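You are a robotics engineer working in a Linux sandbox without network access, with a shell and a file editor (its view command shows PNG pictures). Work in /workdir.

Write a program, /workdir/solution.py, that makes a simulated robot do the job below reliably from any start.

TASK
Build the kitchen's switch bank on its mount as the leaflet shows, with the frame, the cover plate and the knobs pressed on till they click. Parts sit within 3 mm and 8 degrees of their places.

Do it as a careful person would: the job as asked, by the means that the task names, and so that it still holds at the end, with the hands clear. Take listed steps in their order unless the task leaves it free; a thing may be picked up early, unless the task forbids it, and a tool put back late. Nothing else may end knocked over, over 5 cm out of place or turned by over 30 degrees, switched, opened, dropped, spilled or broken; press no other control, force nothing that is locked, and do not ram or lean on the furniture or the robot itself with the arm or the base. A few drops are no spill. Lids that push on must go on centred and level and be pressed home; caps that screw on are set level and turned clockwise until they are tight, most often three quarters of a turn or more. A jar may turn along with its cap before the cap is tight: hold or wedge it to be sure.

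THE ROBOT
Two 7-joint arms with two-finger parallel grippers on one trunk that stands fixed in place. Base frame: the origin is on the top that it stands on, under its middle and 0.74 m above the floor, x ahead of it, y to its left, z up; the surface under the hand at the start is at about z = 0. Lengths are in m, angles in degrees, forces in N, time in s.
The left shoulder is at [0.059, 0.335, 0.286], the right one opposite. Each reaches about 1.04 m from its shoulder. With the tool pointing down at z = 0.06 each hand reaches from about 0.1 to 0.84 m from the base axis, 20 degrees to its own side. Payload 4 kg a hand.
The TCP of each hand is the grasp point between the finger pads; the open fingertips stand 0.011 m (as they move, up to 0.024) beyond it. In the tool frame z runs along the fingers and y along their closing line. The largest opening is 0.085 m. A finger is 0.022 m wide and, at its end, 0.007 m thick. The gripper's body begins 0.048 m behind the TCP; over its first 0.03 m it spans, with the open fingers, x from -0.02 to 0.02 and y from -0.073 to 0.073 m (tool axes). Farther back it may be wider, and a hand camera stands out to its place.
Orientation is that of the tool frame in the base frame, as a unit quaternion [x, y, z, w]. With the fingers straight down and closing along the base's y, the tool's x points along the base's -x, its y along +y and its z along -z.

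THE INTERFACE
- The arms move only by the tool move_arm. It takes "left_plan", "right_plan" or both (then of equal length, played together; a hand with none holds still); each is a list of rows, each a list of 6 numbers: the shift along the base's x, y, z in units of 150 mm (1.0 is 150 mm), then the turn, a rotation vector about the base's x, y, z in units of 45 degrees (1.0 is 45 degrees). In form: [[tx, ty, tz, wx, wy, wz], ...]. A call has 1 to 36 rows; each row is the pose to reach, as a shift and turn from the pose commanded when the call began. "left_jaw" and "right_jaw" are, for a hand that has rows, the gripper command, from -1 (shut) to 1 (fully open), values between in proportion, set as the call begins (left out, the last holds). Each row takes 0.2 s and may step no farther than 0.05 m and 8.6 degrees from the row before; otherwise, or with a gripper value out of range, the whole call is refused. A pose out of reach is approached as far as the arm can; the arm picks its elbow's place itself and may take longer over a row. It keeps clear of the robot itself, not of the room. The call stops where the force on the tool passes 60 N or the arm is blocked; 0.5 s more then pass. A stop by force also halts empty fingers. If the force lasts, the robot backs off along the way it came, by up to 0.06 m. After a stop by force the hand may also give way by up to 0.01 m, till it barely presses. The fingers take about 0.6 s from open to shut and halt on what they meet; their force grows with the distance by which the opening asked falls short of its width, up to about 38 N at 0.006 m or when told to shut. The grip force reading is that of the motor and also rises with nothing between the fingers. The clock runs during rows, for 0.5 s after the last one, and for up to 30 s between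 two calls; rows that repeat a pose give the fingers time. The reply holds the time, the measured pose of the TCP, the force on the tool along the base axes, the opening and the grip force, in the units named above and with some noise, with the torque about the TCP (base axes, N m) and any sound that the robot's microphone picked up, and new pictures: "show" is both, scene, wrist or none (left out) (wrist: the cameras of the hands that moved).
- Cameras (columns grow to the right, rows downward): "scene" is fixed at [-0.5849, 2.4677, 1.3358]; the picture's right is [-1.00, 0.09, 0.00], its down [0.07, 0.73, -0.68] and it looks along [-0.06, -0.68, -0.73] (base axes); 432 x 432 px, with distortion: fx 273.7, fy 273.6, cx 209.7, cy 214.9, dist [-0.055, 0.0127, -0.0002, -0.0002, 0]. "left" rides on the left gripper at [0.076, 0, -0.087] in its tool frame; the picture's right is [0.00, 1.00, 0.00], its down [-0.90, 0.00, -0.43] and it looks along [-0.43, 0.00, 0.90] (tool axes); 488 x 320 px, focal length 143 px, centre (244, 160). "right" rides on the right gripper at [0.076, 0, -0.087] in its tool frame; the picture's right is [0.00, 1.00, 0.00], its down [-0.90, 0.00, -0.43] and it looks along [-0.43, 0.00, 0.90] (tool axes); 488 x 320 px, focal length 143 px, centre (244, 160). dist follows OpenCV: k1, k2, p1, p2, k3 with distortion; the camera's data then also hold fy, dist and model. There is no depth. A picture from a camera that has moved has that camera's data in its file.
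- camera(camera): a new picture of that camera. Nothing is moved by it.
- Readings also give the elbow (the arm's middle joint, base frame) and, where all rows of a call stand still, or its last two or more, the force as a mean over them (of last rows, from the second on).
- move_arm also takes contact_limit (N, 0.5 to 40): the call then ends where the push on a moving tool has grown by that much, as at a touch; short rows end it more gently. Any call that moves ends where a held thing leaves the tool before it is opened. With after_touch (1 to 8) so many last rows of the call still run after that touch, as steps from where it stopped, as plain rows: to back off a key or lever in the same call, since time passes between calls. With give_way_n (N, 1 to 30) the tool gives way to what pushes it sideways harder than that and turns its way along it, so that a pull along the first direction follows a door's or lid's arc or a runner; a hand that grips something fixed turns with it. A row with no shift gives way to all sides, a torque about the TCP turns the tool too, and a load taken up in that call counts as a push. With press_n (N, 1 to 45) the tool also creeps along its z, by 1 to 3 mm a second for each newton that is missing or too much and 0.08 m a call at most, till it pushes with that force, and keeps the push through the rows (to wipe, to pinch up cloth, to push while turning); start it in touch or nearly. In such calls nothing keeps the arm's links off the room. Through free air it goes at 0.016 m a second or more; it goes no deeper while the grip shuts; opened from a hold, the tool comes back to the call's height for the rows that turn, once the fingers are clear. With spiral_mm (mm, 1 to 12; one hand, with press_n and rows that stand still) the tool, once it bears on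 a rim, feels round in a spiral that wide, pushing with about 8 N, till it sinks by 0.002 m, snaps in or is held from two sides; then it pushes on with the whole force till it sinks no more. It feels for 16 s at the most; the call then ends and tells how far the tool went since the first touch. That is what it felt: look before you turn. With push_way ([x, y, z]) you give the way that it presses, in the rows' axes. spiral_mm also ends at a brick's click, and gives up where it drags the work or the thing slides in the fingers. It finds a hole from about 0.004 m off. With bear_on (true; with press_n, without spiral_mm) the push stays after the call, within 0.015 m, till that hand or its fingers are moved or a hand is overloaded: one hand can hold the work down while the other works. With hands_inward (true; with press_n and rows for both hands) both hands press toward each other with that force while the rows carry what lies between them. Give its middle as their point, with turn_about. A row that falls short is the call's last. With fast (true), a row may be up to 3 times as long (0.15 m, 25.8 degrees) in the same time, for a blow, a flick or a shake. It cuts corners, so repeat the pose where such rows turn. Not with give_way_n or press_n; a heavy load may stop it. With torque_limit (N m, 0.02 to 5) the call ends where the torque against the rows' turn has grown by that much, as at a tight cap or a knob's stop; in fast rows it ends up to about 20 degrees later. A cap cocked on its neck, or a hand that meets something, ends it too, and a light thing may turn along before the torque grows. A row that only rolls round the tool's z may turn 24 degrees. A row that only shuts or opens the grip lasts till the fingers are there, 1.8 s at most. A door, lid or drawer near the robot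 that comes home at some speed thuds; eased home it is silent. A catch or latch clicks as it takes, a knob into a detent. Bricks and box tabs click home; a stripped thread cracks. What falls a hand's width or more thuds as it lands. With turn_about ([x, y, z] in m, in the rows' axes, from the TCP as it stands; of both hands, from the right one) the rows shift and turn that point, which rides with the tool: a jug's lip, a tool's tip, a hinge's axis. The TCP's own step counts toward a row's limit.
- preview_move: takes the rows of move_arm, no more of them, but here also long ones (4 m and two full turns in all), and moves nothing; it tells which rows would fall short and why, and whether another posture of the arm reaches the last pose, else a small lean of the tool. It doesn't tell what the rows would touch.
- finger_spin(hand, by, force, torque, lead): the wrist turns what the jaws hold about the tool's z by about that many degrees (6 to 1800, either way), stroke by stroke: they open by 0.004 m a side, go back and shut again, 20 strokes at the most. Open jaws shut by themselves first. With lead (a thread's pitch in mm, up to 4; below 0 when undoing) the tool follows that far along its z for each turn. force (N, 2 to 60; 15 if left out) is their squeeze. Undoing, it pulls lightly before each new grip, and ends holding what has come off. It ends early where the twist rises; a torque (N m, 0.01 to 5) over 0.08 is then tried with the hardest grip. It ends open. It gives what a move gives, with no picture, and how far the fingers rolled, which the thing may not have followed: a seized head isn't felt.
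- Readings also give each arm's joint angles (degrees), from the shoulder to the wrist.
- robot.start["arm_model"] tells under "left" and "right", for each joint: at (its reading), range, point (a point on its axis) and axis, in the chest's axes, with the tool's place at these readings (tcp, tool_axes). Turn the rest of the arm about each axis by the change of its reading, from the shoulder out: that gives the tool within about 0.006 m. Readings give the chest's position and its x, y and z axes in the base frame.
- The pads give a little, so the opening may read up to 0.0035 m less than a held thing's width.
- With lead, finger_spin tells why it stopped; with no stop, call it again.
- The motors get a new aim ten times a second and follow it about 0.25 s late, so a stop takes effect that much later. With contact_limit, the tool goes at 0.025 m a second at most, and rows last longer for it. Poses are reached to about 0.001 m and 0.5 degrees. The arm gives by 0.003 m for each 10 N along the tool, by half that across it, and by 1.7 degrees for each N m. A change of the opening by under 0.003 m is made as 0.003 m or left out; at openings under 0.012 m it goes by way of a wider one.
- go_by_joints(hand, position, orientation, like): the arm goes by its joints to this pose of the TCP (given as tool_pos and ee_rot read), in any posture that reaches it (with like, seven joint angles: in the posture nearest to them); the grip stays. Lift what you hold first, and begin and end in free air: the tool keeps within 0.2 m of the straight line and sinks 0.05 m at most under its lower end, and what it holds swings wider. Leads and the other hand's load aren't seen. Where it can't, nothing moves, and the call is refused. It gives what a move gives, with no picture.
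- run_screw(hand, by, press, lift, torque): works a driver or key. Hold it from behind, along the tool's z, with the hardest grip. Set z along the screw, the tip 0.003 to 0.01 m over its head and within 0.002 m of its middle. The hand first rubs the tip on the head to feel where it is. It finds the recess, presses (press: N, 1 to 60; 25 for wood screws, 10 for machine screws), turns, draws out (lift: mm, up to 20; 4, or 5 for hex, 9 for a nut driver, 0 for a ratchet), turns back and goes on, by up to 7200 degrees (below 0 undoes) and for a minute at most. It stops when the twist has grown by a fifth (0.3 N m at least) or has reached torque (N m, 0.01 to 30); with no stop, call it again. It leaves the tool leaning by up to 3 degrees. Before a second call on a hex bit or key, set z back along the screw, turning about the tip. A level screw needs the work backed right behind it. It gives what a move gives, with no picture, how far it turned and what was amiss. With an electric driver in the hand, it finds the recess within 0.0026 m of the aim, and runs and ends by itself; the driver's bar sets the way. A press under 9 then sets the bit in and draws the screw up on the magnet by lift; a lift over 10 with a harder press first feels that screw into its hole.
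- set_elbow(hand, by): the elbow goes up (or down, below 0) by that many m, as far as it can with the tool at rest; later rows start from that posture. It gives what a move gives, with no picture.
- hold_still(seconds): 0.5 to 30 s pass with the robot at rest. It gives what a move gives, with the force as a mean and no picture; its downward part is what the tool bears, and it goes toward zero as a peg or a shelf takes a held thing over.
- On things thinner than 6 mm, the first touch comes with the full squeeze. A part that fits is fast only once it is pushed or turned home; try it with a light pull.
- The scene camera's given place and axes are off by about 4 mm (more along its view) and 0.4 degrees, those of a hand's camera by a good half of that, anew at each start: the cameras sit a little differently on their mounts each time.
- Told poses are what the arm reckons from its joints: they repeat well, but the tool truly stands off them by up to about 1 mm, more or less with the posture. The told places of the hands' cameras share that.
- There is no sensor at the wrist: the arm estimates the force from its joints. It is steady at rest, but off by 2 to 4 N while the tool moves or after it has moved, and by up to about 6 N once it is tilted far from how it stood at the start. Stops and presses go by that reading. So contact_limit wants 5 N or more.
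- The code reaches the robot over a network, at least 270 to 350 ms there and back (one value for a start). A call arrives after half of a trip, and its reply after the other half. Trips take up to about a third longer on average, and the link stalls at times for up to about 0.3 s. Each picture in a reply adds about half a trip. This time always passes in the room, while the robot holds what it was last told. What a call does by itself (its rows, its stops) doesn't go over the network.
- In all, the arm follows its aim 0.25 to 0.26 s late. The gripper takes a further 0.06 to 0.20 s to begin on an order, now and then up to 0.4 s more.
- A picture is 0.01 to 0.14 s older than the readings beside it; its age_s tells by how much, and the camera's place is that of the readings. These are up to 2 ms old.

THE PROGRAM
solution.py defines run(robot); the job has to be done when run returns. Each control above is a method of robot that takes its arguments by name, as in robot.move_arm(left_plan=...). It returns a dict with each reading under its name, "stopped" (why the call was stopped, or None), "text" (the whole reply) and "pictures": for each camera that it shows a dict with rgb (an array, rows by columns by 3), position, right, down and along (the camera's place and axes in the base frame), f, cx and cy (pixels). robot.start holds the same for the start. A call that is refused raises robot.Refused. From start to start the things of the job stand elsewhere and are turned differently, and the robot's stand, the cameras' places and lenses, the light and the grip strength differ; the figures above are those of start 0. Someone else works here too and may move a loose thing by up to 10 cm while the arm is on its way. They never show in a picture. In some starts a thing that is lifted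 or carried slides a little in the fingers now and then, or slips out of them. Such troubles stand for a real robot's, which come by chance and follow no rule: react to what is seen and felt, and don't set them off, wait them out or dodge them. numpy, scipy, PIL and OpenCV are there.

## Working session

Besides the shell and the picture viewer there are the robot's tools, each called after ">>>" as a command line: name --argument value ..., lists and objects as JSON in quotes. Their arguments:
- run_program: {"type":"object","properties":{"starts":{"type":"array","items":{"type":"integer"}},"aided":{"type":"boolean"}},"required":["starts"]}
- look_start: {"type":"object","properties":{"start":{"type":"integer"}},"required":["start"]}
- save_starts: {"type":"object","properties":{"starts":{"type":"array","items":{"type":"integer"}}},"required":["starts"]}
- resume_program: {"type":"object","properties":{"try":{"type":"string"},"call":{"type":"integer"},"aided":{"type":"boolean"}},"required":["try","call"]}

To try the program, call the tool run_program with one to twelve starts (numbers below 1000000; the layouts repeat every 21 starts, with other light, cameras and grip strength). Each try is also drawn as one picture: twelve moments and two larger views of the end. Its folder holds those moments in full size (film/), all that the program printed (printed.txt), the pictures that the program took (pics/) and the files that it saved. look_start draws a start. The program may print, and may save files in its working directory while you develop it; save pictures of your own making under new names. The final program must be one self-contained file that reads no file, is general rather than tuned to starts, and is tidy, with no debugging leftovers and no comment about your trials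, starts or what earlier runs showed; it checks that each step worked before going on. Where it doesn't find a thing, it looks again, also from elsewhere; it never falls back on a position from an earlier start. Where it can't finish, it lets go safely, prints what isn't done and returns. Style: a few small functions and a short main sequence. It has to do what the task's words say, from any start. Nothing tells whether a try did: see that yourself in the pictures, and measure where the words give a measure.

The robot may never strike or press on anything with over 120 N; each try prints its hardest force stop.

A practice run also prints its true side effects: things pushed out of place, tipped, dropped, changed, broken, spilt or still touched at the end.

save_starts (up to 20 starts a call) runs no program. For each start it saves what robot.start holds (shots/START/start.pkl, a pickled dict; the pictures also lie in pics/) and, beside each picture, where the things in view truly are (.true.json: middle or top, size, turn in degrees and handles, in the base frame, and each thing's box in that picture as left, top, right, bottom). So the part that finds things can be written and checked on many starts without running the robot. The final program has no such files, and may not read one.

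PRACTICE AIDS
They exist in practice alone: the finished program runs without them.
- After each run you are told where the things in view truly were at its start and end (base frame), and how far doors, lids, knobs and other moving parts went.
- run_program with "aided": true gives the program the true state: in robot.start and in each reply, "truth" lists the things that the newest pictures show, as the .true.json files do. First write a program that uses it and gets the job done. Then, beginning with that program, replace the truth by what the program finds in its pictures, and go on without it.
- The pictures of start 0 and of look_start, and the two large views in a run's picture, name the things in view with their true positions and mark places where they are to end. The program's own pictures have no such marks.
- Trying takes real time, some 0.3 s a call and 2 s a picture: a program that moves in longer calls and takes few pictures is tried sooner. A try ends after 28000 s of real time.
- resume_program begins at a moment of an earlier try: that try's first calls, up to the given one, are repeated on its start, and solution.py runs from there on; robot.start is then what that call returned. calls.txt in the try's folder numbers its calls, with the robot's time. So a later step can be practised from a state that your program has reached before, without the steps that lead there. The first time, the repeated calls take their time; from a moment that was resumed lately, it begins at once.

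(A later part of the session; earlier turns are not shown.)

```bash
cd /workdir && cat src/7_work.py
```

```text
# ---------------------------------------------------------------- handling the parts

DROP = 6.5 * MM
AWKWARD = 17
ATTEMPTS = 20


def approach(bench, grasp, stand):
    """Go over a loose thing and look at it again; gives the tool's pose for the grasp."""
    hand = bench.hand
    bench.tried.append(stand.tool)
    bench.handled.append(stand.thing)
    hand.grip(grasp.opening)
    bench.go(stand.lift @ stand.tool, stand.joints)
    if stand.thing.kind in LUMPS:
        return stand.tool
    seen, score = locate([hand.look()], stand.thing, bench.blockers(stand.thing), (12, 12), 6)
    D('hover', six(inv(stand.thing.footing) @ seen.footing), score, truth(hand, seen))
    if score < (0.1 if seen.kind == "knob" else 0.15) or apart(seen.footing, stand.thing.footing) > 4 * MM:
        raise Trouble("it is no longer where it was")
    return seen.at @ inv(stand.thing.at) @ stand.tool


def take(bench, grasp, stand):
    """Grip a loose thing, see how it sits in the fingers, and lift it."""
    hand, thing = bench.hand, stand.thing
    D('==', thing.kind, thing.rest, six(thing.footing), 'width', grasp.width, 'lean', np.degrees(np.arcsin(stand.tool[2, 0])), 'cost', stand.cost)
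    tool = approach(bench, grasp, stand)
    try:
        arrived = hand.feel(stand.lift @ tool, tool, limit=8)
        say(hand, 'down', tool)
        if not arrived:
            raise Trouble("the fingers did not get round it")
        hand.grip(0)
        say(hand, 'shut', tool)
        if hand.opening < THINNEST or grasp.square and abs(hand.opening - grasp.width) > 3 * MM:
            raise Trouble("the fingers did not get hold of it")
        held = replace(thing, at=hand.at @ pose((inv(hand.at) @ tool)[:3, 3] * (1, 0, 1)) @ inv(grasp.tool))
        if grasp.square:
            held, share = refit([hand.look()], held, (2, 0.2, 0.05, 0.05, 0.05, 0.1), bench.blockers(thing),
                                pivot=pose(hand.at[:3, 3], yaw_of(hand.at)))
            D('held0', six(grasp.tool @ inv(hand.at) @ held.at), share)
            if share < 0.35 and thing.long:
                raise Trouble("it sits wrongly in the fingers")
        load = held.put(inv(hand.at))
        if not hand.feel(raised(tool, 0.01), limit=8):
            raise Trouble("it is stuck")
    except Trouble:
        let_go(hand, grasp, stand)
        raise
    bench.loose.remove(thing)
    hand.load = load
    hand.feel(stand.lift @ tool, limit=20)
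    hand.check_load()


def let_go(hand, grasp, stand):
    hand.grip(max(grasp.width + PLAY, hand.opening + 4 * MM))
    hand.load = None
    hand.move(stand.lift @ hand.aim)


def set_down(bench, grasp, stand):
    bench.go(stand.lift @ stand.tool, stand.joints)
    bench.hand.feel(raised(stand.tool, -0.025 if stand.thing.kind in LUMPS else -1 * MM), limit=6)
    say(bench.hand, 'set down', stand.tool)
    let_go(bench.hand, grasp, stand)


def put_aside(bench, carry):
    """Lay a held small part on an open place, and a long one where it came from."""
    thing = carry.take.thing
    places = [] if thing.long or not bench.hand.load else sum(bench.free_places(thing, thing.rest)[:3], [])
    options = [stand for place in places for stand in stands(place, carry.grasp, bench.obstacles(), bench.hand.joints, [0])]
    for stand in sorted(options, key=lambda stand: stand.cost)[:3] + [carry.take]:
        with suppress(Trouble):
            if bench.hand.load:
                set_down(bench, carry.grasp, stand)


def line_up(bench, grasp, stand):
    """Look at the held part and at what it goes onto; gives the tool's pose that puts it in its place."""
    hand, place = bench.hand, stand.tool @ inv(grasp.tool)
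    view = hand.look()
    hand.check_load()
    held = hand.load.put(hand.at)
    if held.kind in LONG_PARTS:
        held, share = refit([view], held, (0.3, 0.2, 4, 0.1, 1.5, 0.1), reaches=(6, 4, 3, 2, 1.5, 1.5),
                            pivot=pose(hand.at[:3, 3] + 0.015 * hand.at[:3, 2], yaw_of(hand.at)))
        D('held', six(inv(hand.load.put(hand.at).at) @ held.at), share)
    marks = [thing for thing in bench.built if thing.kind in ("mount", "frame", "cover")]
    shift, share = fit([view], marks, (2, 2, 0.3, 0.1, 0.1, 0.5), boxes_of([held] + [thing for thing in bench.built if thing not in marks]), place)
    D('ref', six(inv(place) @ shift @ place), share, truth(hand, held))
    if share > 0.5:
        place = pose((*(shift @ place)[:2, 3], place[2, 3]), yaw_of(shift @ place))
    return place @ inv(held.at) @ hand.at


def press_home(hand, grasp, tool):
    """Press the held part onto its seat, and if the fingers only slide on it, press on its top; tells whether it clicked."""
    clicks, above = hand.clicks, raised(tool, np.ptp(hand.load.put(tool).corners[:, 2]) + 3 * MM)
    hand.move(hand.at, rest=10, press_n=30, push_way=DOWN)
    say(hand, 'press', tool)
    hand.check_load()
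    if hand.clicks == clicks and hand.at[2, 3] < tool[2, 3] + 2 * MM:
        hand.grip(grasp.opening)
        hand.move(above)
        hand.grip(grasp.width - 12 * MM)
        hand.feel(tool, limit=6)
        hand.move(hand.at, rest=10, press_n=38, push_way=DOWN)
        say(hand, 'press top', tool)
        hand.move(above)
        hand.grip(grasp.opening)
        if hand.clicks == clicks:
            hand.feel(tool, limit=8)
            hand.grip(0)
    return hand.clicks > clicks


def seat(bench, grasp, stand):
    """Lower the held part onto its seat, feeling round for it if it lands early; all but the modules are pressed till they click."""
    hand, module = bench.hand, stand.thing.kind in MODULES
    bench.go(stand.lift @ stand.tool, stand.joints)
    hand.feel(raised(line_up(bench, grasp, stand), 0.028 if module else 0.018), limit=10)
    tool, clicks = line_up(bench, grasp, stand), hand.clicks
    hand.move(raised(tool, hand.at[2, 3] - tool[2, 3]), rest=1)
    hand.move(tool, contact_limit=6)
    say(hand, 'insert', tool)
    if hand.at[2, 3] > tool[2, 3] + 3.5 * MM:
        hand.move(hand.at, rest=10, press_n=10, push_way=DOWN, spiral_mm=4)
        say(hand, 'spiral', tool)
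    hand.check_load()
    if not (hand.at[2, 3] < tool[2, 3] + 9 * MM if module else hand.clicks > clicks or press_home(hand, grasp, tool)):
        hand.check_load()
        if stand.thing.kind == "frame" and hand.at[2, 3] < tool[2, 3] + 1 * MM:
            bench.frame_rest = "head down"
        hand.move(raised(hand.at, HOVER + tool[2, 3] - hand.at[2, 3]))
        raise Trouble("it did not go onto its seat")
    let_go(hand, grasp, stand)


def in_place(bench, goal, views):
    """Whether the pictures show this module in its place."""
    blockers = boxes_of(bench.built)
    seen, score = search(views, goal, [span(4, 1), span(4, 1), span(14, 1), [0], [0], [0]], blockers)
    D('placed', six(inv(goal.at) @ seen.at), score, search(views, goal, [[0]] * 6, blockers)[1], truth(bench.hand, goal))
    return score > 0.25 and apart(seen.at, goal.at) < 7 * MM


def ranked(bench, thing, grasps):
    """The grasps that are possible on a thing, the best first: cost, grasp and stand."""
    obstacles = bench.obstacles(thing)
    return sorted(((grasp.cost + stand.cost + bench.bad_luck(stand), grasp, stand) for grasp in grasps
                   for stand in stands(thing, grasp, obstacles, bench.hand.joints, turns=[0])), key=lambda way: way[0])


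def touch(bench, grasp, stand):
    """Set the fingertips on a thing's top; tells whether they met it."""
    hand, slack = bench.hand, 0.015 if stand.thing.kind in LUMPS else 0.005
    hand.grip(grasp.width)
    bench.go(stand.lift @ stand.tool, stand.joints)
    hand.feel(raised(stand.tool, -slack), limit=6)
    say(hand, 'touch', stand.tool)
    return hand.reply["stopped"] and apart(hand.at, stand.tool) < slack + 1 * MM


def press_again(bench):
    """After a pop, press on all that had clicked; a knob that is not felt is to be fitted anew."""
    hand = bench.hand
    hand.pops = 0
    for thing in [thing for thing in bench.built[1:] if thing.kind not in MODULES]:
        for _, grasp, stand in ranked(bench, thing, pushes(thing, width=37, yaws=(90, -90)) if thing.long else pushes(thing))[:1]:
            D('== again', thing.kind)
            with suppress(Trouble):
                if touch(bench, grasp, stand):
                    hand.move(hand.at, rest=10, press_n=35, push_way=DOWN)
                elif thing.kind == "knob":
                    bench.built.remove(thing)
                    bench.todo.append(thing)
                hand.move(stand.lift @ hand.at)


def drag(bench, thing):
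    """Draw a part that the fingers can't get round into the open, pressing near its top's trailing edge; tells whether there was a way."""
    hand, obstacles, shifts = bench.hand, bench.obstacles(thing), []
    for yaw, length in product(range(0, 360, 20), (0.025, 0.045, 0.07)):
        shift = pose(yaw=yaw)[:3, 0] * length
        way = np.linspace(thing.corners, thing.corners + shift, 7) * (1, 1, 0) + (0, 0, 4 * MM)
        room = depth_in([box for box in obstacles if box is not TABLE], way).min(1)
        if room[1:].min() > min(room[0], 2 * MM) and room[-1] > 2 * MM:
            shifts.append((min(room[-1], 0.03) + 0.3 * min(norm((way[-1].mean(0) - SHOULDER)[:2]), 0.25), shift))
    touches = [(aside, *way) for aside in product((-5, 0, 5), (-5, 0, 5), [0]) for way in ranked(bench, thing, pushes(thing, aside))[:3]]
    for _, shift in sorted(shifts, key=lambda pair: -pair[0]):
        for *_, grasp, stand in sorted(touches, key=lambda touch: touch[1] + 2 * shift @ touch[0] / norm(shift)):
            ends = [pose(shift) @ stand.tool, stand.lift @ pose(shift) @ stand.tool]
            if all(len(postures(end)[0]) for end in ends) and gaps(ends, hand_points(0), obstacles).min() > 2 * MM:
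                D('== drag', thing.kind, six(thing.footing), shift[:2], 'lean', np.degrees(np.arcsin(stand.tool[2, 0])), yaw_of(stand.tool))
                bench.tried.append(stand.tool)
                bench.handled.append(thing)
                if touch(bench, grasp, stand):
                    hand.move(raised(hand.at, -2 * MM), pose(shift) @ raised(hand.at, -2 * MM), step=0.003)
                    say(hand, 'dragged', stand.tool)
                hand.move(stand.lift @ hand.at)
                return True
    return False


def turn_over(bench, grasp, stand, tools):
    """Swing a long part end over end."""
    take(bench, grasp, stand)
    for tool in tools:
        arrived = bench.hand.feel(tool, limit=20)
        say(bench.hand, 'swing', tool)
        bench.hand.check_load()
        if not arrived:
            break
    let_go(bench.hand, grasp, stand)
    bench.frame_rest = "upright"


def staging(bench, thing, grasps, rest, onward):
    """A way of setting a part to rest at an open place; onward keeps those of the places that serve the next step. Or None."""
    costs = {grasp: grasp.cost + stand.cost + bench.bad_luck(stand)
             for grasp in grasps for stand in stands(thing, grasp, bench.obstacles(thing), bench.hand.joints)[:1]}
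    for worse, places in product((12, np.inf), bench.free_places(thing, rest) if costs else ()):
        carry = choose(bench, [thing], onward(places), [grasp for grasp, cost in costs.items() if cost < min(costs.values()) + worse])
        if carry:
            D('stage', rest, six(carry.leave.thing.footing), 'lean', np.degrees(np.arcsin(carry.leave.tool[2, 0])))
            return carry
    return None


def way_up(bench, thing):
    """A way of turning an upset small part a quarter turn toward upright, or else of moving a part to where it can be turned. Or None."""
    obstacles, near = bench.obstacles(thing), bench.hand.joints

    def turnable(places):
        return [place for place in places if thing.kind in LUMPS or (
            swings(place, obstacles, near) if thing.long else any(stands(place, grasp, obstacles, near) for grasp in turning_grasps(thing.kind)))]

    step = (("flat" if thing.kind == "knob" else "edgeways"), turnable) if thing.rest == "head down" else ("upright", list)
    turn = thing.kind in (*MODULES, "knob") and staging(bench, thing, turning_grasps(thing.kind), *step)
    return turn or staging(bench, thing, loose_grasps(thing.kind, thing.rest), thing.rest, turnable)


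def way_in(bench, things, place):
    """A way of carrying one of the parts to its place, or where that is awkward, to an open place from where it is easy. Or None."""
    def handy(places):
        onward = choose(bench, places[:4], [place], firm_grasps(place.kind))
        return [onward.take.thing] if onward and onward.cost < AWKWARD else []

    ways = [choose(bench, things, [place], firm_grasps(place.kind))]
    if not ways[0] or ways[0].cost > AWKWARD:
        ways += islice(filter(None, (staging(bench, thing, loose_grasps(thing.kind, "upright"), "upright", handy) for thing in things)), 1)
    return min(filter(None, ways), key=lambda way: way.cost, default=None)


def next_things(bench, goal):
    """The loose things to choose from: first a dropped part, which may be in the way, unless that has been tried often."""
    upset = sorted((thing for thing in bench.loose if thing.upset), key=lambda thing: bench.tries_at(thing) + 2 * (thing.kind == "lump"))
    ready = [thing for thing in bench.loose if thing.kind == goal.kind and not thing.upset]
    return ready if ready and (not upset or bench.tries_at(upset[0]) > 3) else upset[:1]


def try_part(bench, goal, things):
    """Fit a part and tell that it is seated, or else only bring one nearer to where and how it can be taken for that."""
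    if not things:
        raise Trouble("it was not found")
    place, upset = goal.put(pose((0, 0, DROP * (goal.kind in MODULES)))), things[0].upset
    for swing in swings(things[0], bench.obstacles(things[0]), bench.hand.joints) if upset and things[0].kind in LONG_PARTS else ():
        if bench.bad_luck(swing[1]) < 20:
            turn_over(bench, *swing)
            return False
    carry = way_up(bench, things[0]) if upset else way_in(bench, things, place)
    doubtful = not carry or (bench.tries_at(things[0]) % 3 == 2 if upset else goal.kind == "knob" and carry.cost > AWKWARD)
    if doubtful and drag(bench, things[0]):
        return False
    if not carry:
        bench.tried.append(things[0].at)
        raise Trouble("it can't be reached")
    take(bench, carry.grasp, carry.take)
    try:
        HOOK(bench, carry)
        (seat if carry.leave.thing is place else set_down)(bench, carry.grasp, carry.leave)
    except Trouble:
        bench.tried.append(carry.leave.tool)
        put_aside(bench, carry)
        raise
    return carry.leave.thing is place


def fit_part(bench, goal):
    """Get one part into its place, looking over the bench again after every mishap or move."""
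    bench.tried, bench.handled, bench.searched = [], [], []
    for attempt in range(ATTEMPTS):
        seated, things = False, next_things(bench, goal)
        try:
            seated = try_part(bench, goal, things)
        except (Trouble, bench.hand.robot.Refused) as why:
            print(f"{goal.kind}: {why}")
            D('TROUBLE', why)
        close = bench.look_again(bench.close_views)
        if seated and (goal.kind not in MODULES or in_place(bench, goal, close)):
            bench.close_views = close
            return
        wide = bench.look_again(bench.wide_views)
        others = bench.look_wide(pose(yaw=137 * attempt)[:2, 0] * 0.05) if not things or attempt % 4 == 3 else []
        D('STOCK')
        if len(close + wide + others) > 3 and bench.take_stock(close + wide + others):
            bench.close_views, bench.wide_views = close, wide
    raise Trouble(f"the {goal.kind} could not be fitted")


def run(robot):
    bench = Bench(Hand(robot))
    park_right_arm(robot)
    try:
        bench.first_survey()
        while bench.todo:
            fit_part(bench, bench.todo[0])
            bench.built.append(bench.todo.pop(0))
            AFTER(bench)
            if bench.hand.pops:
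                press_again(bench)
        print("The switch bank is built.")
    except Trouble as why:
        print(f"Not finished: {why}. Still to be fitted: {', '.join(goal.kind for goal in bench.todo) or 'everything'}.")
    bench.look_again(bench.wide_views[:1])
```

```bash
cd /workdir && cat src/1_shapes.py src/2_arm.py
```

```text
"""Build the kitchen's switch bank: frame, modules, cover plate and knobs, with the left hand and its camera.

Poses are 4 x 4 matrices in the base frame; lengths are in m unless a name or a docstring says mm.
"""
from contextlib import suppress
from dataclasses import dataclass, replace
from functools import lru_cache
from itertools import accumulate, islice, product

import cv2
import numpy as np
from numpy.linalg import inv, norm
from scipy import ndimage
from scipy.optimize import least_squares
from scipy.spatial.transform import Rotation as Rot

MM = 1e-3
PITCH = 26 * MM
DOWN = (0, 0, -1)


class Trouble(Exception):
    """A step did not work."""


# ---------------------------------------------------------------- poses and shapes

def pose(xyz=(0, 0, 0), yaw=0.0, pitch=0.0, roll=0.0):
    return rigid(xyz, Rot.from_euler("ZYX", [yaw, pitch, roll], degrees=True))


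def rigid(xyz, rot):
    out = np.tile(np.eye(4), np.shape(xyz)[:-1] + (1, 1))
    out[..., :3, :3], out[..., :3, 3] = rot.as_matrix(), xyz
    return out


def twist(six):
    return rigid(six[:3], Rot.from_rotvec(six[3:]))


def turn_of(at):
    return Rot.from_matrix(at[..., :3, :3])


def yaw_of(at):
    return np.degrees(np.arctan2(at[1, 0], at[0, 0]))


def moved(at, points):
    return points @ np.swapaxes(at[..., :3, :3], -1, -2) + at[..., None, :3, 3]


def raised(at, by):
    return pose((0, 0, by)) @ at


def apart(a, b):
    return norm(a[:3, 3] - b[:3, 3])


@dataclass
class Box:
    """A box with its edges rounded by a radius."""
    at: np.ndarray
    half: np.ndarray
    radius: float = 0.0

    def put(self, at):
        return Box(at @ self.at, self.half, self.radius)

    def local(self, points):
        return (points - self.at[:3, 3]) @ self.at[:3, :3]

    def distance(self, points):
        d = np.abs(self.local(points)) - self.half
        return norm(np.maximum(d, 0), axis=-1) + np.minimum(d.max(-1), 0) - self.radius

    def hides(self, points, eye, margin):
        start = self.local(points)
        ray = self.local(eye) - start + 1e-12
        half = self.half + self.radius + margin
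        a, b = (-half - start) / ray, (half - start) / ray
        return np.minimum(np.maximum(a, b).min(-1), 1) > np.maximum(np.minimum(a, b).max(-1), 0)

    @property
    def corners(self):
        return moved(self.at, self.half * list(product((-1, 1), repeat=3)))

    def skin(self, step):
        ticks = [np.linspace(-h, h, int(np.ceil(2 * h / step)) + 1) for h in self.half]
        grid = np.array(list(product(*ticks)))
        points = moved(self.at, grid[(np.abs(grid) >= self.half - 1e-9).any(1)])
        return np.c_[points, np.full(len(points), self.radius)]


def block(wide, long, low, high, x=0, y=0, radius=0):
    """A box from sizes in mm."""
    return Box(pose(np.array([x, y, (low + high) / 2]) * MM), np.array([wide, long, high - low]) * MM / 2, radius * MM)


def edge(a, b, face1, face2, smooth=False):
    """Samples of an edge given in mm: point, direction, the normals of its two faces, and if it shows only as a silhouette."""
    a, b = np.array(a, float), np.array(b, float)
    length = norm(b - a)
    count = max(1, round(length / (2.5 if length < 60 else 4)))
    points = a + (np.arange(count)[:, None] + 0.5) / count * (b - a)
    return np.c_[points * MM, np.tile([*(b - a) / length, *face1, *face2, smooth], (count, 1))]


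def oblong(wide, long, x=0, y=0):
    return np.array([(-1, -1), (1, -1), (1, 1), (-1, 1)]) * (wide / 2, long / 2) + (x, y)


def ring(radius, x=0, y=0):
    angle = np.linspace(0, 2 * np.pi, 24 if radius > 5 else 10, endpoint=False)
    return radius / np.cos(np.pi / len(angle)) * np.c_[np.cos(angle), np.sin(angle)] + (x, y)


def mark(outline, z, face=(0, 0, 1)):
    """The edges of a figure on a level face."""
    return np.vstack([edge((*a, z), (*b, z), face, face) for a, b in zip(outline, np.roll(outline, -1, 0))])


def prism(outline, low, high):
    following = np.roll(outline, -1, 0)
    sides = [(b[1] - a[1], a[0] - b[0], 0) / norm(b - a) for a, b in zip(outline, following)]
    edges = []
    for i, (a, b) in enumerate(zip(outline, following)):
        edges += [edge((*a, high), (*b, high), sides[i], (0, 0, 1)), edge((*a, low), (*b, low), sides[i], (0, 0, -1)),
                  edge((*a, low), (*a, high), sides[i], sides[i - 1], len(outline) > 4)]
    return np.vstack(edges)


@dataclass
class Shape:
    """What a kind of thing looks like, with its origin under its middle and its length along y."""
    edges: np.ndarray
    boxes: list


def make_shapes():
    slots = (np.arange(8) - 3.5) * PITCH / MM
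    module = [prism(oblong(21.6, 27.6), 1, 23), prism(oblong(23.6, 31.6), 22.5, 31)]
    module_boxes = [block(21.6, 27.6, 0, 23), block(24, 32, 23, 31)]
    knob_boxes = [block(19.4, 8, 0, 13.5), block(8, 19.4, 0, 13.5), block(14.8, 14.8, 0, 13.5)]
    cover_holes = [oblong(25.3, 19.4, y=y) for y in slots[:4]] + [ring(3.8, y=y) for y in slots[4:]]
    switch = Shape(np.vstack(module + [mark(oblong(18, 24), 32), mark(oblong(16, 22), 38)]), module_boxes + [block(16, 22, 31, 37.5)])
    return {
        "mount": Shape(np.vstack([mark(oblong(104, 292), 40), mark(oblong(38, 214), 40),
                                  edge((-52, 132, 40), (52, 132, 40), (0, 0, 1), (0, 0, 1))]
                                 + [mark(ring(3.2, x, y), 40) for x in (-41, 41) for y in (-134, 122)]),
                       [block(104, 292, 0, 40), block(14, 24, 8, 26, y=156), block(4, 4, 40, 50, y=114), block(4, 4, 40, 50, y=-114)]),
        "frame": Shape(np.vstack([mark(oblong(48, 244), 8)] + [mark(oblong(29, 23, y=y), 8) for y in slots]
                                 + [mark(ring(3.4, y=y), 8) for y in (-114, 114)]),
                       [block(9.5, 244, 0, 8, x=x) for x in (-19.25, 19.25)] + [block(48, 19.5, 0, 8, y=y) for y in (-112.25, 112.25)]),
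        "cover": Shape(np.vstack([prism(oblong(57, 253), 0, 21)] + [mark(hole, 21) for hole in cover_holes]), [block(57, 253, 0, 21)]),
        "upset cover": Shape(np.vstack([prism(oblong(57, 253), 0, 21)] + [mark(hole, 18.5, DOWN) for hole in cover_holes]),
                             [block(57, 253, 18.5, 21)] + [block(3, 253, 0, 21, x=x) for x in (-27, 27)]),
        "leaflet": Shape(np.vstack([edge((0, -210, 1), (0, 210, 1), (0, 0, 1), (0, 0, 1))]
                                   + [edge((0, y, 0), (87, y, 120), (0, 0, 1), (0, 0, 1)) for y in (-210, 210)]),
                         [block(long, 436, -100, 0, x=330 - long / 2, radius=radius).put(pose(pitch=-54)) for long, radius in ((330, 0), (210, 20))]),
        "dimmer": Shape(np.vstack(module + [prism(ring(2.8), 31, 42)]), module_boxes + [block(4.4, 4.4, 31, 44)]),
        "white": switch, "red": switch, "orange": switch,
        "knob": Shape(mark(ring(10.2), 13.5), knob_boxes),
        "upset knob": Shape(prism(ring(10.2), 0, 13.5), knob_boxes),
        "lump": Shape(np.zeros((0, 13)), [block(42, 18, 0, 22), block(18, 42, 0, 22), block(32, 32, 0, 22)]),
        "long lump": Shape(np.zeros((0, 13)), [block(52, 248, 0, 22)]),
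    }


SHAPES = make_shapes()
MODULES = ("dimmer", "white", "red", "orange")
LONG_PARTS = ("cover", "frame")
LUMPS = ("lump", "long lump")
RESTS = {"upright": {}, "flat": {"pitch": 87}, "edgeways": {"roll": 84}, "head down": {"roll": 180}}


@dataclass(eq=False)
class Thing:
    """A thing, its pose and the way it rests; a lump is a dropped part whose pose isn't made out."""
    kind: str
    at: np.ndarray
    rest: str = "upright"

    def put(self, at):
        return replace(self, at=at @ self.at)

    @property
    def shape(self):
        return self.upset and SHAPES.get("upset " + self.kind) or SHAPES[self.kind]

    @property
    def boxes(self):
        return [box.put(self.at) for box in self.shape.boxes]

    @property
    def corners(self):
        return np.vstack([box.corners for box in self.boxes])

    @property
    def middle(self):
        return np.average([box.at[:3, 3] for box in self.boxes], 0, [box.half.prod() for box in self.boxes])

    @property
    def upset(self):
        return self.rest != "upright" or self.kind in LUMPS

    @property
    def long(self):
        return self.kind in (*LONG_PARTS, "long lump")

    @property
    def footing(self):
        """The level pose under its middle."""
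        return self.at @ inv(resting(self.kind, self.rest).at)


@lru_cache
def resting(kind, rest):
    """A part as it rests on the table with its middle over the origin; head down, a dimmer tilts and the frame looks the same."""
    turn = {("dimmer", "head down"): {"roll": 139}, ("frame", "head down"): {}}.get((kind, rest), RESTS[rest])
    thing = Thing(kind, pose(**turn), rest)
    low, high = thing.corners.min(0), thing.corners.max(0)
    return thing.put(pose(-np.r_[(low + high)[:2] / 2, low[2]])) if turn else thing


def boxes_of(things):
    return [box for thing in things for box in thing.boxes]


def fingertip(opening):
    """How far the fingertips stand beyond the TCP."""
    return np.sqrt(0.0575 ** 2 - (opening / 2 - 0.0057) ** 2) - 0.033


def hand_boxes(opening):
    """The fingers with their links, the palm, the camera and the wrist, in the tool frame."""
    def link(a, b, wide):
        (y, z), (dy, dz) = np.add(a, b) / 2, np.subtract(b, a)
        return Box(pose((0, y * MM, z * MM), roll=np.degrees(np.arctan2(dz, dy))), np.array([wide / 2, np.hypot(dy, dz) / 2 + 4, 6]) * MM)

    h, tip = opening / 2 / MM, fingertip(opening) / MM
    inner, outer = (h + 7.5, tip - 45), (h + 25.5, tip - 51)
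    finger = [block(22, 7.5, tip - 38, tip, y=h + 3.75), block(16, 6, tip - 40, tip - 7, y=h + 10.5),
              link(inner, outer, 27), link((13, -77), inner, 37), link(outer, (61, -62 - h * 0.6), 22)]
    return finger + [box.put(pose(yaw=180)) for box in finger] + [
        block(30, 70, -105, -51), block(22, 32, -126, -87, x=-46), block(32, 34, -118, -85, x=81),
        block(42, 92, -166, -134, x=56), block(0, 0, -200, -125, radius=39), block(0, 0, -315, -200, radius=48)]


@lru_cache
def hand_points(opening_mm):
    return np.vstack([box.skin(0.012 if box.half.min() < 0.01 else 0.02) for box in hand_boxes(opening_mm * MM)])


def gaps(tools, points, obstacles):
    """For each pose of the tool and each obstacle, the least gap to the tool's points (x, y, z, radius)."""
    world = moved(np.asarray(tools), points[:, :3])
    low, high = world.min((0, 1)) - 0.12, world.max((0, 1)) + 0.12
    gap = np.full((len(world), len(obstacles)), 0.05)
    for i, box in enumerate(obstacles):
        if (np.abs(box.at[:3, 3] - (low + high) / 2) < (high - low) / 2 + np.abs(box.at[:3, :3]) @ box.half).all():
            gap[:, i] = (box.distance(world) - points[:, 3]).min(1)
    return gap


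# ---------------------------------------------------------------- the left arm

SHOULDER = np.array([0.06, 0.33, 0.286])
UPPER_ARM, FOREARM, WRIST = 0.4208, 0.3143, 0.3096
SIDESTEPS = 0.0118, -0.0128
JOINT_END = np.array([175, 126, 175, 145, 175, 117, 175])
MAST = block(0, 0, 0, 800, radius=28).put(pose((0, 0, 0.1), pitch=-17))
ROBOT_BOXES = [block(0, 0, 0, 230, 60, 330, 53), block(0, 0, 230, 300, 60, 330, 66), block(0, 0, 0, 30, radius=51), block(154, 66, 65, 122), MAST]
TABLE = block(3000, 3000, -100, 0)
THINNEST = 10 * MM


def tool_pose(xyz, yaw, lean):
    """Fingers down, closing on a level line; the wrist leans toward yaw, which tips the camera over the work."""
    return pose(xyz, yaw, 180 + lean)


def skeleton(joints):
    """The elbow, the wrist and the tool's pose for each row of joint angles."""
    q = np.atleast_2d(joints) * [-1, 1, 1, 1, 1, 1, 1] + [0, 0, 0, 0, 0, 0, 180]
    upper = Rot.from_euler("ZYZ", q[:, :3], degrees=True)
    lower = upper * Rot.from_euler("y", q[:, 3:4], degrees=True)
    tool = lower * Rot.from_euler("ZYZ", q[:, 4:], degrees=True)
    elbow = SHOULDER + Rot.from_euler("z", q[:, :1], degrees=True).apply([0, SIDESTEPS[0], 0]) + upper.apply([0, SIDESTEPS[1], UPPER_ARM])
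    wrist = elbow + lower.apply([0, 0, FOREARM])
    return elbow, wrist, rigid(wrist + tool.apply([0, 0, WRIST]), tool)


def forward(joints):
    return skeleton(joints)[2]


def forearm_gap(elbow, wrist):
    """How much room the forearm has toward the mast and toward the right arm's side."""
    return np.minimum(MAST.distance(np.linspace(elbow, wrist, 8)).min(0) - 0.05, wrist[..., 1] + 0.23)


def wrist_of(tool):
    return tool[:3, 3] - WRIST * tool[:3, 2] - SHOULDER


def in_reach(tool):
    return 0.251 < norm(wrist_of(tool)) < 0.715


def postures(tool):
    """Joint angles with the elbow up that reach this pose but for the links' sidesteps, and how awkward each set is."""
    if not in_reach(tool):
        return np.zeros((0, 7)), np.zeros(0)
    wrist = wrist_of(tool)
    span = norm(wrist)
    elbow = np.arccos((span ** 2 - UPPER_ARM ** 2 - FOREARM ** 2) / (2 * UPPER_ARM * FOREARM))
    rise = np.arccos((span ** 2 + UPPER_ARM ** 2 - FOREARM ** 2) / (2 * UPPER_ARM * span))
    swivel = np.radians(np.arange(-50, 51, 10))
    upper = (Rot.from_rotvec(swivel[:, None] * wrist / span)
             * Rot.from_euler("ZY", [np.arctan2(wrist[1], wrist[0]), np.arccos(wrist[2] / span) - rise + 1e-5]))
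    hand = (upper * Rot.from_euler("y", elbow)).inv() * turn_of(tool) * Rot.from_euler("z", np.pi)
    q = np.degrees(np.c_[upper.as_euler("ZYZ") * [-1, 1, 1], np.full(len(swivel), elbow), hand.as_euler("ZYZ")])
    room = np.delete(JOINT_END - np.abs(q), 3, 1)
    fold = (span - 0.2433) / MM - 10 * np.sin(np.radians(q[:, 2]))
    cramped = np.c_[35 - room, 28 - q[:, 5], 4 * (9 - fold)].clip(0)
    behind_mast = max(0, -90 - np.degrees(np.arctan2(wrist[1], wrist[0])))
    cost = (swivel / 0.7) ** 2 + (cramped ** 2).sum(1) / 150 + (behind_mast / 15) ** 2
    usable = (room.min(1) > 8) & (fold > 2) & (forearm_gap(SHOULDER + upper.apply([0, 0, UPPER_ARM]), SHOULDER + wrist) > 0.02)
    return q[usable], cost[usable]


def posture_for(tool, near, weight=1 / 60):
    """The best posture for this pose, coming from the posture near, and its cost."""
    q, cost = postures(tool)
    if not len(q):
        return None, np.inf
    cost = cost + weight * norm(q - near, axis=1)
    return q[cost.argmin()], cost.min()


def refined(q, tool):
    """The joint angles next to q that reach the pose exactly."""
    return least_squares(lambda x: np.r_[(forward(x)[0] - tool).ravel() / MM, (x - q) / 10], q).x


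def joint_line(a, b):
    return np.linspace(a, b, int(np.abs(b - a).max() / 3) + 3)


def legs(a, b):
    """Split a move by the joints till each piece is short and stays near the straight line."""
    path = forward(joint_line(a, b))[:, :3, 3]
    off = path - np.linspace(path[0], path[-1], len(path))
    if norm(off, axis=1).max() < 0.12 and path[:, 2].min() > path[[0, -1], 2].min() - 0.03 and np.abs(b - a).max() < 160:
        return [b]
    return legs(a, (a + b) / 2) + legs((a + b) / 2, b)


class Hand:
    """The left hand: where it is, where it was told to be, and what it holds."""

    def __init__(self, robot):
        self.robot = robot
        self.load = None
        self.clicks = self.pops = 0
        self.camera_error = np.zeros(6)
        self.note(robot.start)
        self.aim = self.at

    def note(self, reply):
        self.reply = reply
        self.at = rigid(reply["left_tool_pos"], Rot.from_quat(reply["left_ee_rot"]))
        self.joints = np.array(reply["left_joint angles"])
        self.opening = reply["left_grip_width"]
        self.clicks += "snap" in str(reply.get("heard"))
        self.pops += "pop" in str(reply.get("heard"))

    def move(self, *targets, opening=None, step=0.03, rest=0, **options):
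        """Go straight through these poses; tells whether the move ran to its end."""
        rows, last = [], np.zeros(6)
        for target in targets:
            row = np.r_[target[:3, 3] - self.aim[:3, 3], (turn_of(target) * turn_of(self.aim).inv()).as_rotvec(degrees=True)]
            count = int(max(norm((row - last)[:3]) / step, norm((row - last)[3:]) / 7)) + 1
            rows += np.linspace(last, row, count + 1)[1:].tolist()
            last = row
        rows = np.array(rows + rows[-1:] * rest) / [0.15, 0.15, 0.15, 45, 45, 45]
        if opening is not None:
            options["left_jaw"] = float(np.clip(opening / 0.0425 - 1, -1, 1))
        self.note(self.robot.move_arm(left_plan=rows.tolist(), **options))
        done = not self.reply["stopped"] and "out of reach" not in self.reply["text"]
        self.aim = targets[-1] if done and "press_n" not in options else self.at
        return done

    def feel(self, *targets, limit):
        """Go through these poses till the hand meets a force, which counts when it repeats; tells whether the hand arrived."""
        stop = None
        while not self.move(*targets, contact_limit=limit) and (stop is None or apart(self.at, stop) > 1.5 * MM):
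            stop, targets = self.at, targets[-1:]
        return apart(self.at, targets[-1]) < 3 * MM

    def grip(self, opening):
        self.move(self.aim, opening=opening, rest=3)

    def points(self):
        held = [box.skin(0.015) for box in self.load.boxes] if self.load else []
        return np.vstack([hand_points(round(self.opening / MM))] + held)

    def route(self, goal, obstacles):
        """A way by the joints to the posture goal that keeps clear of the obstacles, or None: chains grow from both ends till they meet."""
        def room(joints):
            elbow, wrist, tools = skeleton(joints)
            return np.c_[gaps(tools, points, obstacles), forearm_gap(elbow, wrist)]

        def clear(a, b):
            line = joint_line(a, b)
            needed = np.minimum((at_ends + (0.4 * norm(line[:, None] - ends, axis=2)[..., None] - 2) * MM).min(1), 15 * MM)
            return all((room(line[part]) > needed[part]).all() for part in ([len(line) // 2], slice(None)))

        def tightened(chain):
            if len(chain) < 2:
                return []
            reach = next(i for i in range(len(chain) - 1, 0, -1) if i == 1 or clear(chain[0], chain[i]))
            return legs(chain[0], chain[reach]) + tightened(chain[reach:])

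        points, ends = self.points(), np.array([self.joints, goal])
        at_ends = room(ends)
        if clear(self.joints, goal):
            return legs(self.joints, goal)
        chains, dice = ([[self.joints]], [[goal]]), np.random.default_rng(0)
        for count in range(1500):
            own, other = chains[count % 2], chains[1 - count % 2]
            chain, stray = own[dice.integers(len(own))], min(1, 0.1 + count / 80)
            at = forward(chain[-1])[0]
            shift, turn = dice.normal((0, 0, 0.02), stray * np.array([0.08, 0.08, 0.04])), dice.normal(0, stray * np.array([6, 6, 30]))
            via = posture_for(rigid(at[:3, 3] + shift, Rot.from_rotvec(turn, degrees=True) * turn_of(at)), chain[-1], 1 / 5)[0]
            if via is not None and clear(chain[-1], via):
                own.append(chain + [via])
                nearest = min(other, key=lambda far: norm(far[-1] - via))
                if clear(via, nearest[-1]):
                    return tightened((own[-1] + nearest[::-1])[::-1 if count % 2 else 1])
        return None

    def travel(self, target, obstacles, goal=None):
        """Go to a pose in free air by the joints."""
        goal = posture_for(target, self.joints)[0] if goal is None else goal
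        route = goal is not None and self.route(refined(goal, target), obstacles)
        if not route:
            raise Trouble("no clear way for the arm")
        for q, at in zip(route, [*forward(route)[:-1], target]):
            if not self.go_by_joints(at, q):
                self.move(raised(self.at, 0.03))
                self.check_load()
                raise Trouble("the arm was stopped on its way")

    def go_by_joints(self, at, q):
        """Go to a pose in the posture q, and where that is refused, follow the same way by rows; tells whether the hand arrived."""
        try:
            self.note(self.robot.go_by_joints(hand="left", position=at[:3, 3].tolist(),
                                              orientation=turn_of(at).as_quat().tolist(), like=q.tolist()))
        except self.robot.Refused:
            vias = forward(np.linspace(self.joints, q, int(np.abs(q - self.joints).max() / 20) + 2))[1:-1]
            return all(self.move(via) for via in [*vias, at]) and apart(self.at, at) < 5 * MM
        self.aim = self.at if self.reply["stopped"] else at
        return not self.reply["stopped"]

    def check_load(self):
        if self.load and self.opening < THINNEST:
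            self.load = None
            raise Trouble("it slipped out of the fingers")

    def look(self, earlier=None):
        self.move(self.aim, show="wrist")
        return View(self, earlier)


def park_right_arm(robot):
    start = np.array(robot.start["right_tool_pos"])
    rows = np.vstack([np.linspace(start, [start[0], start[1], 0.38], 6), np.linspace([start[0], start[1], 0.38], [0.36, -0.42, 0.38], 16)])
    robot.move_arm(right_plan=np.c_[(rows - start) / 0.15, np.zeros((len(rows), 3))].tolist())
```

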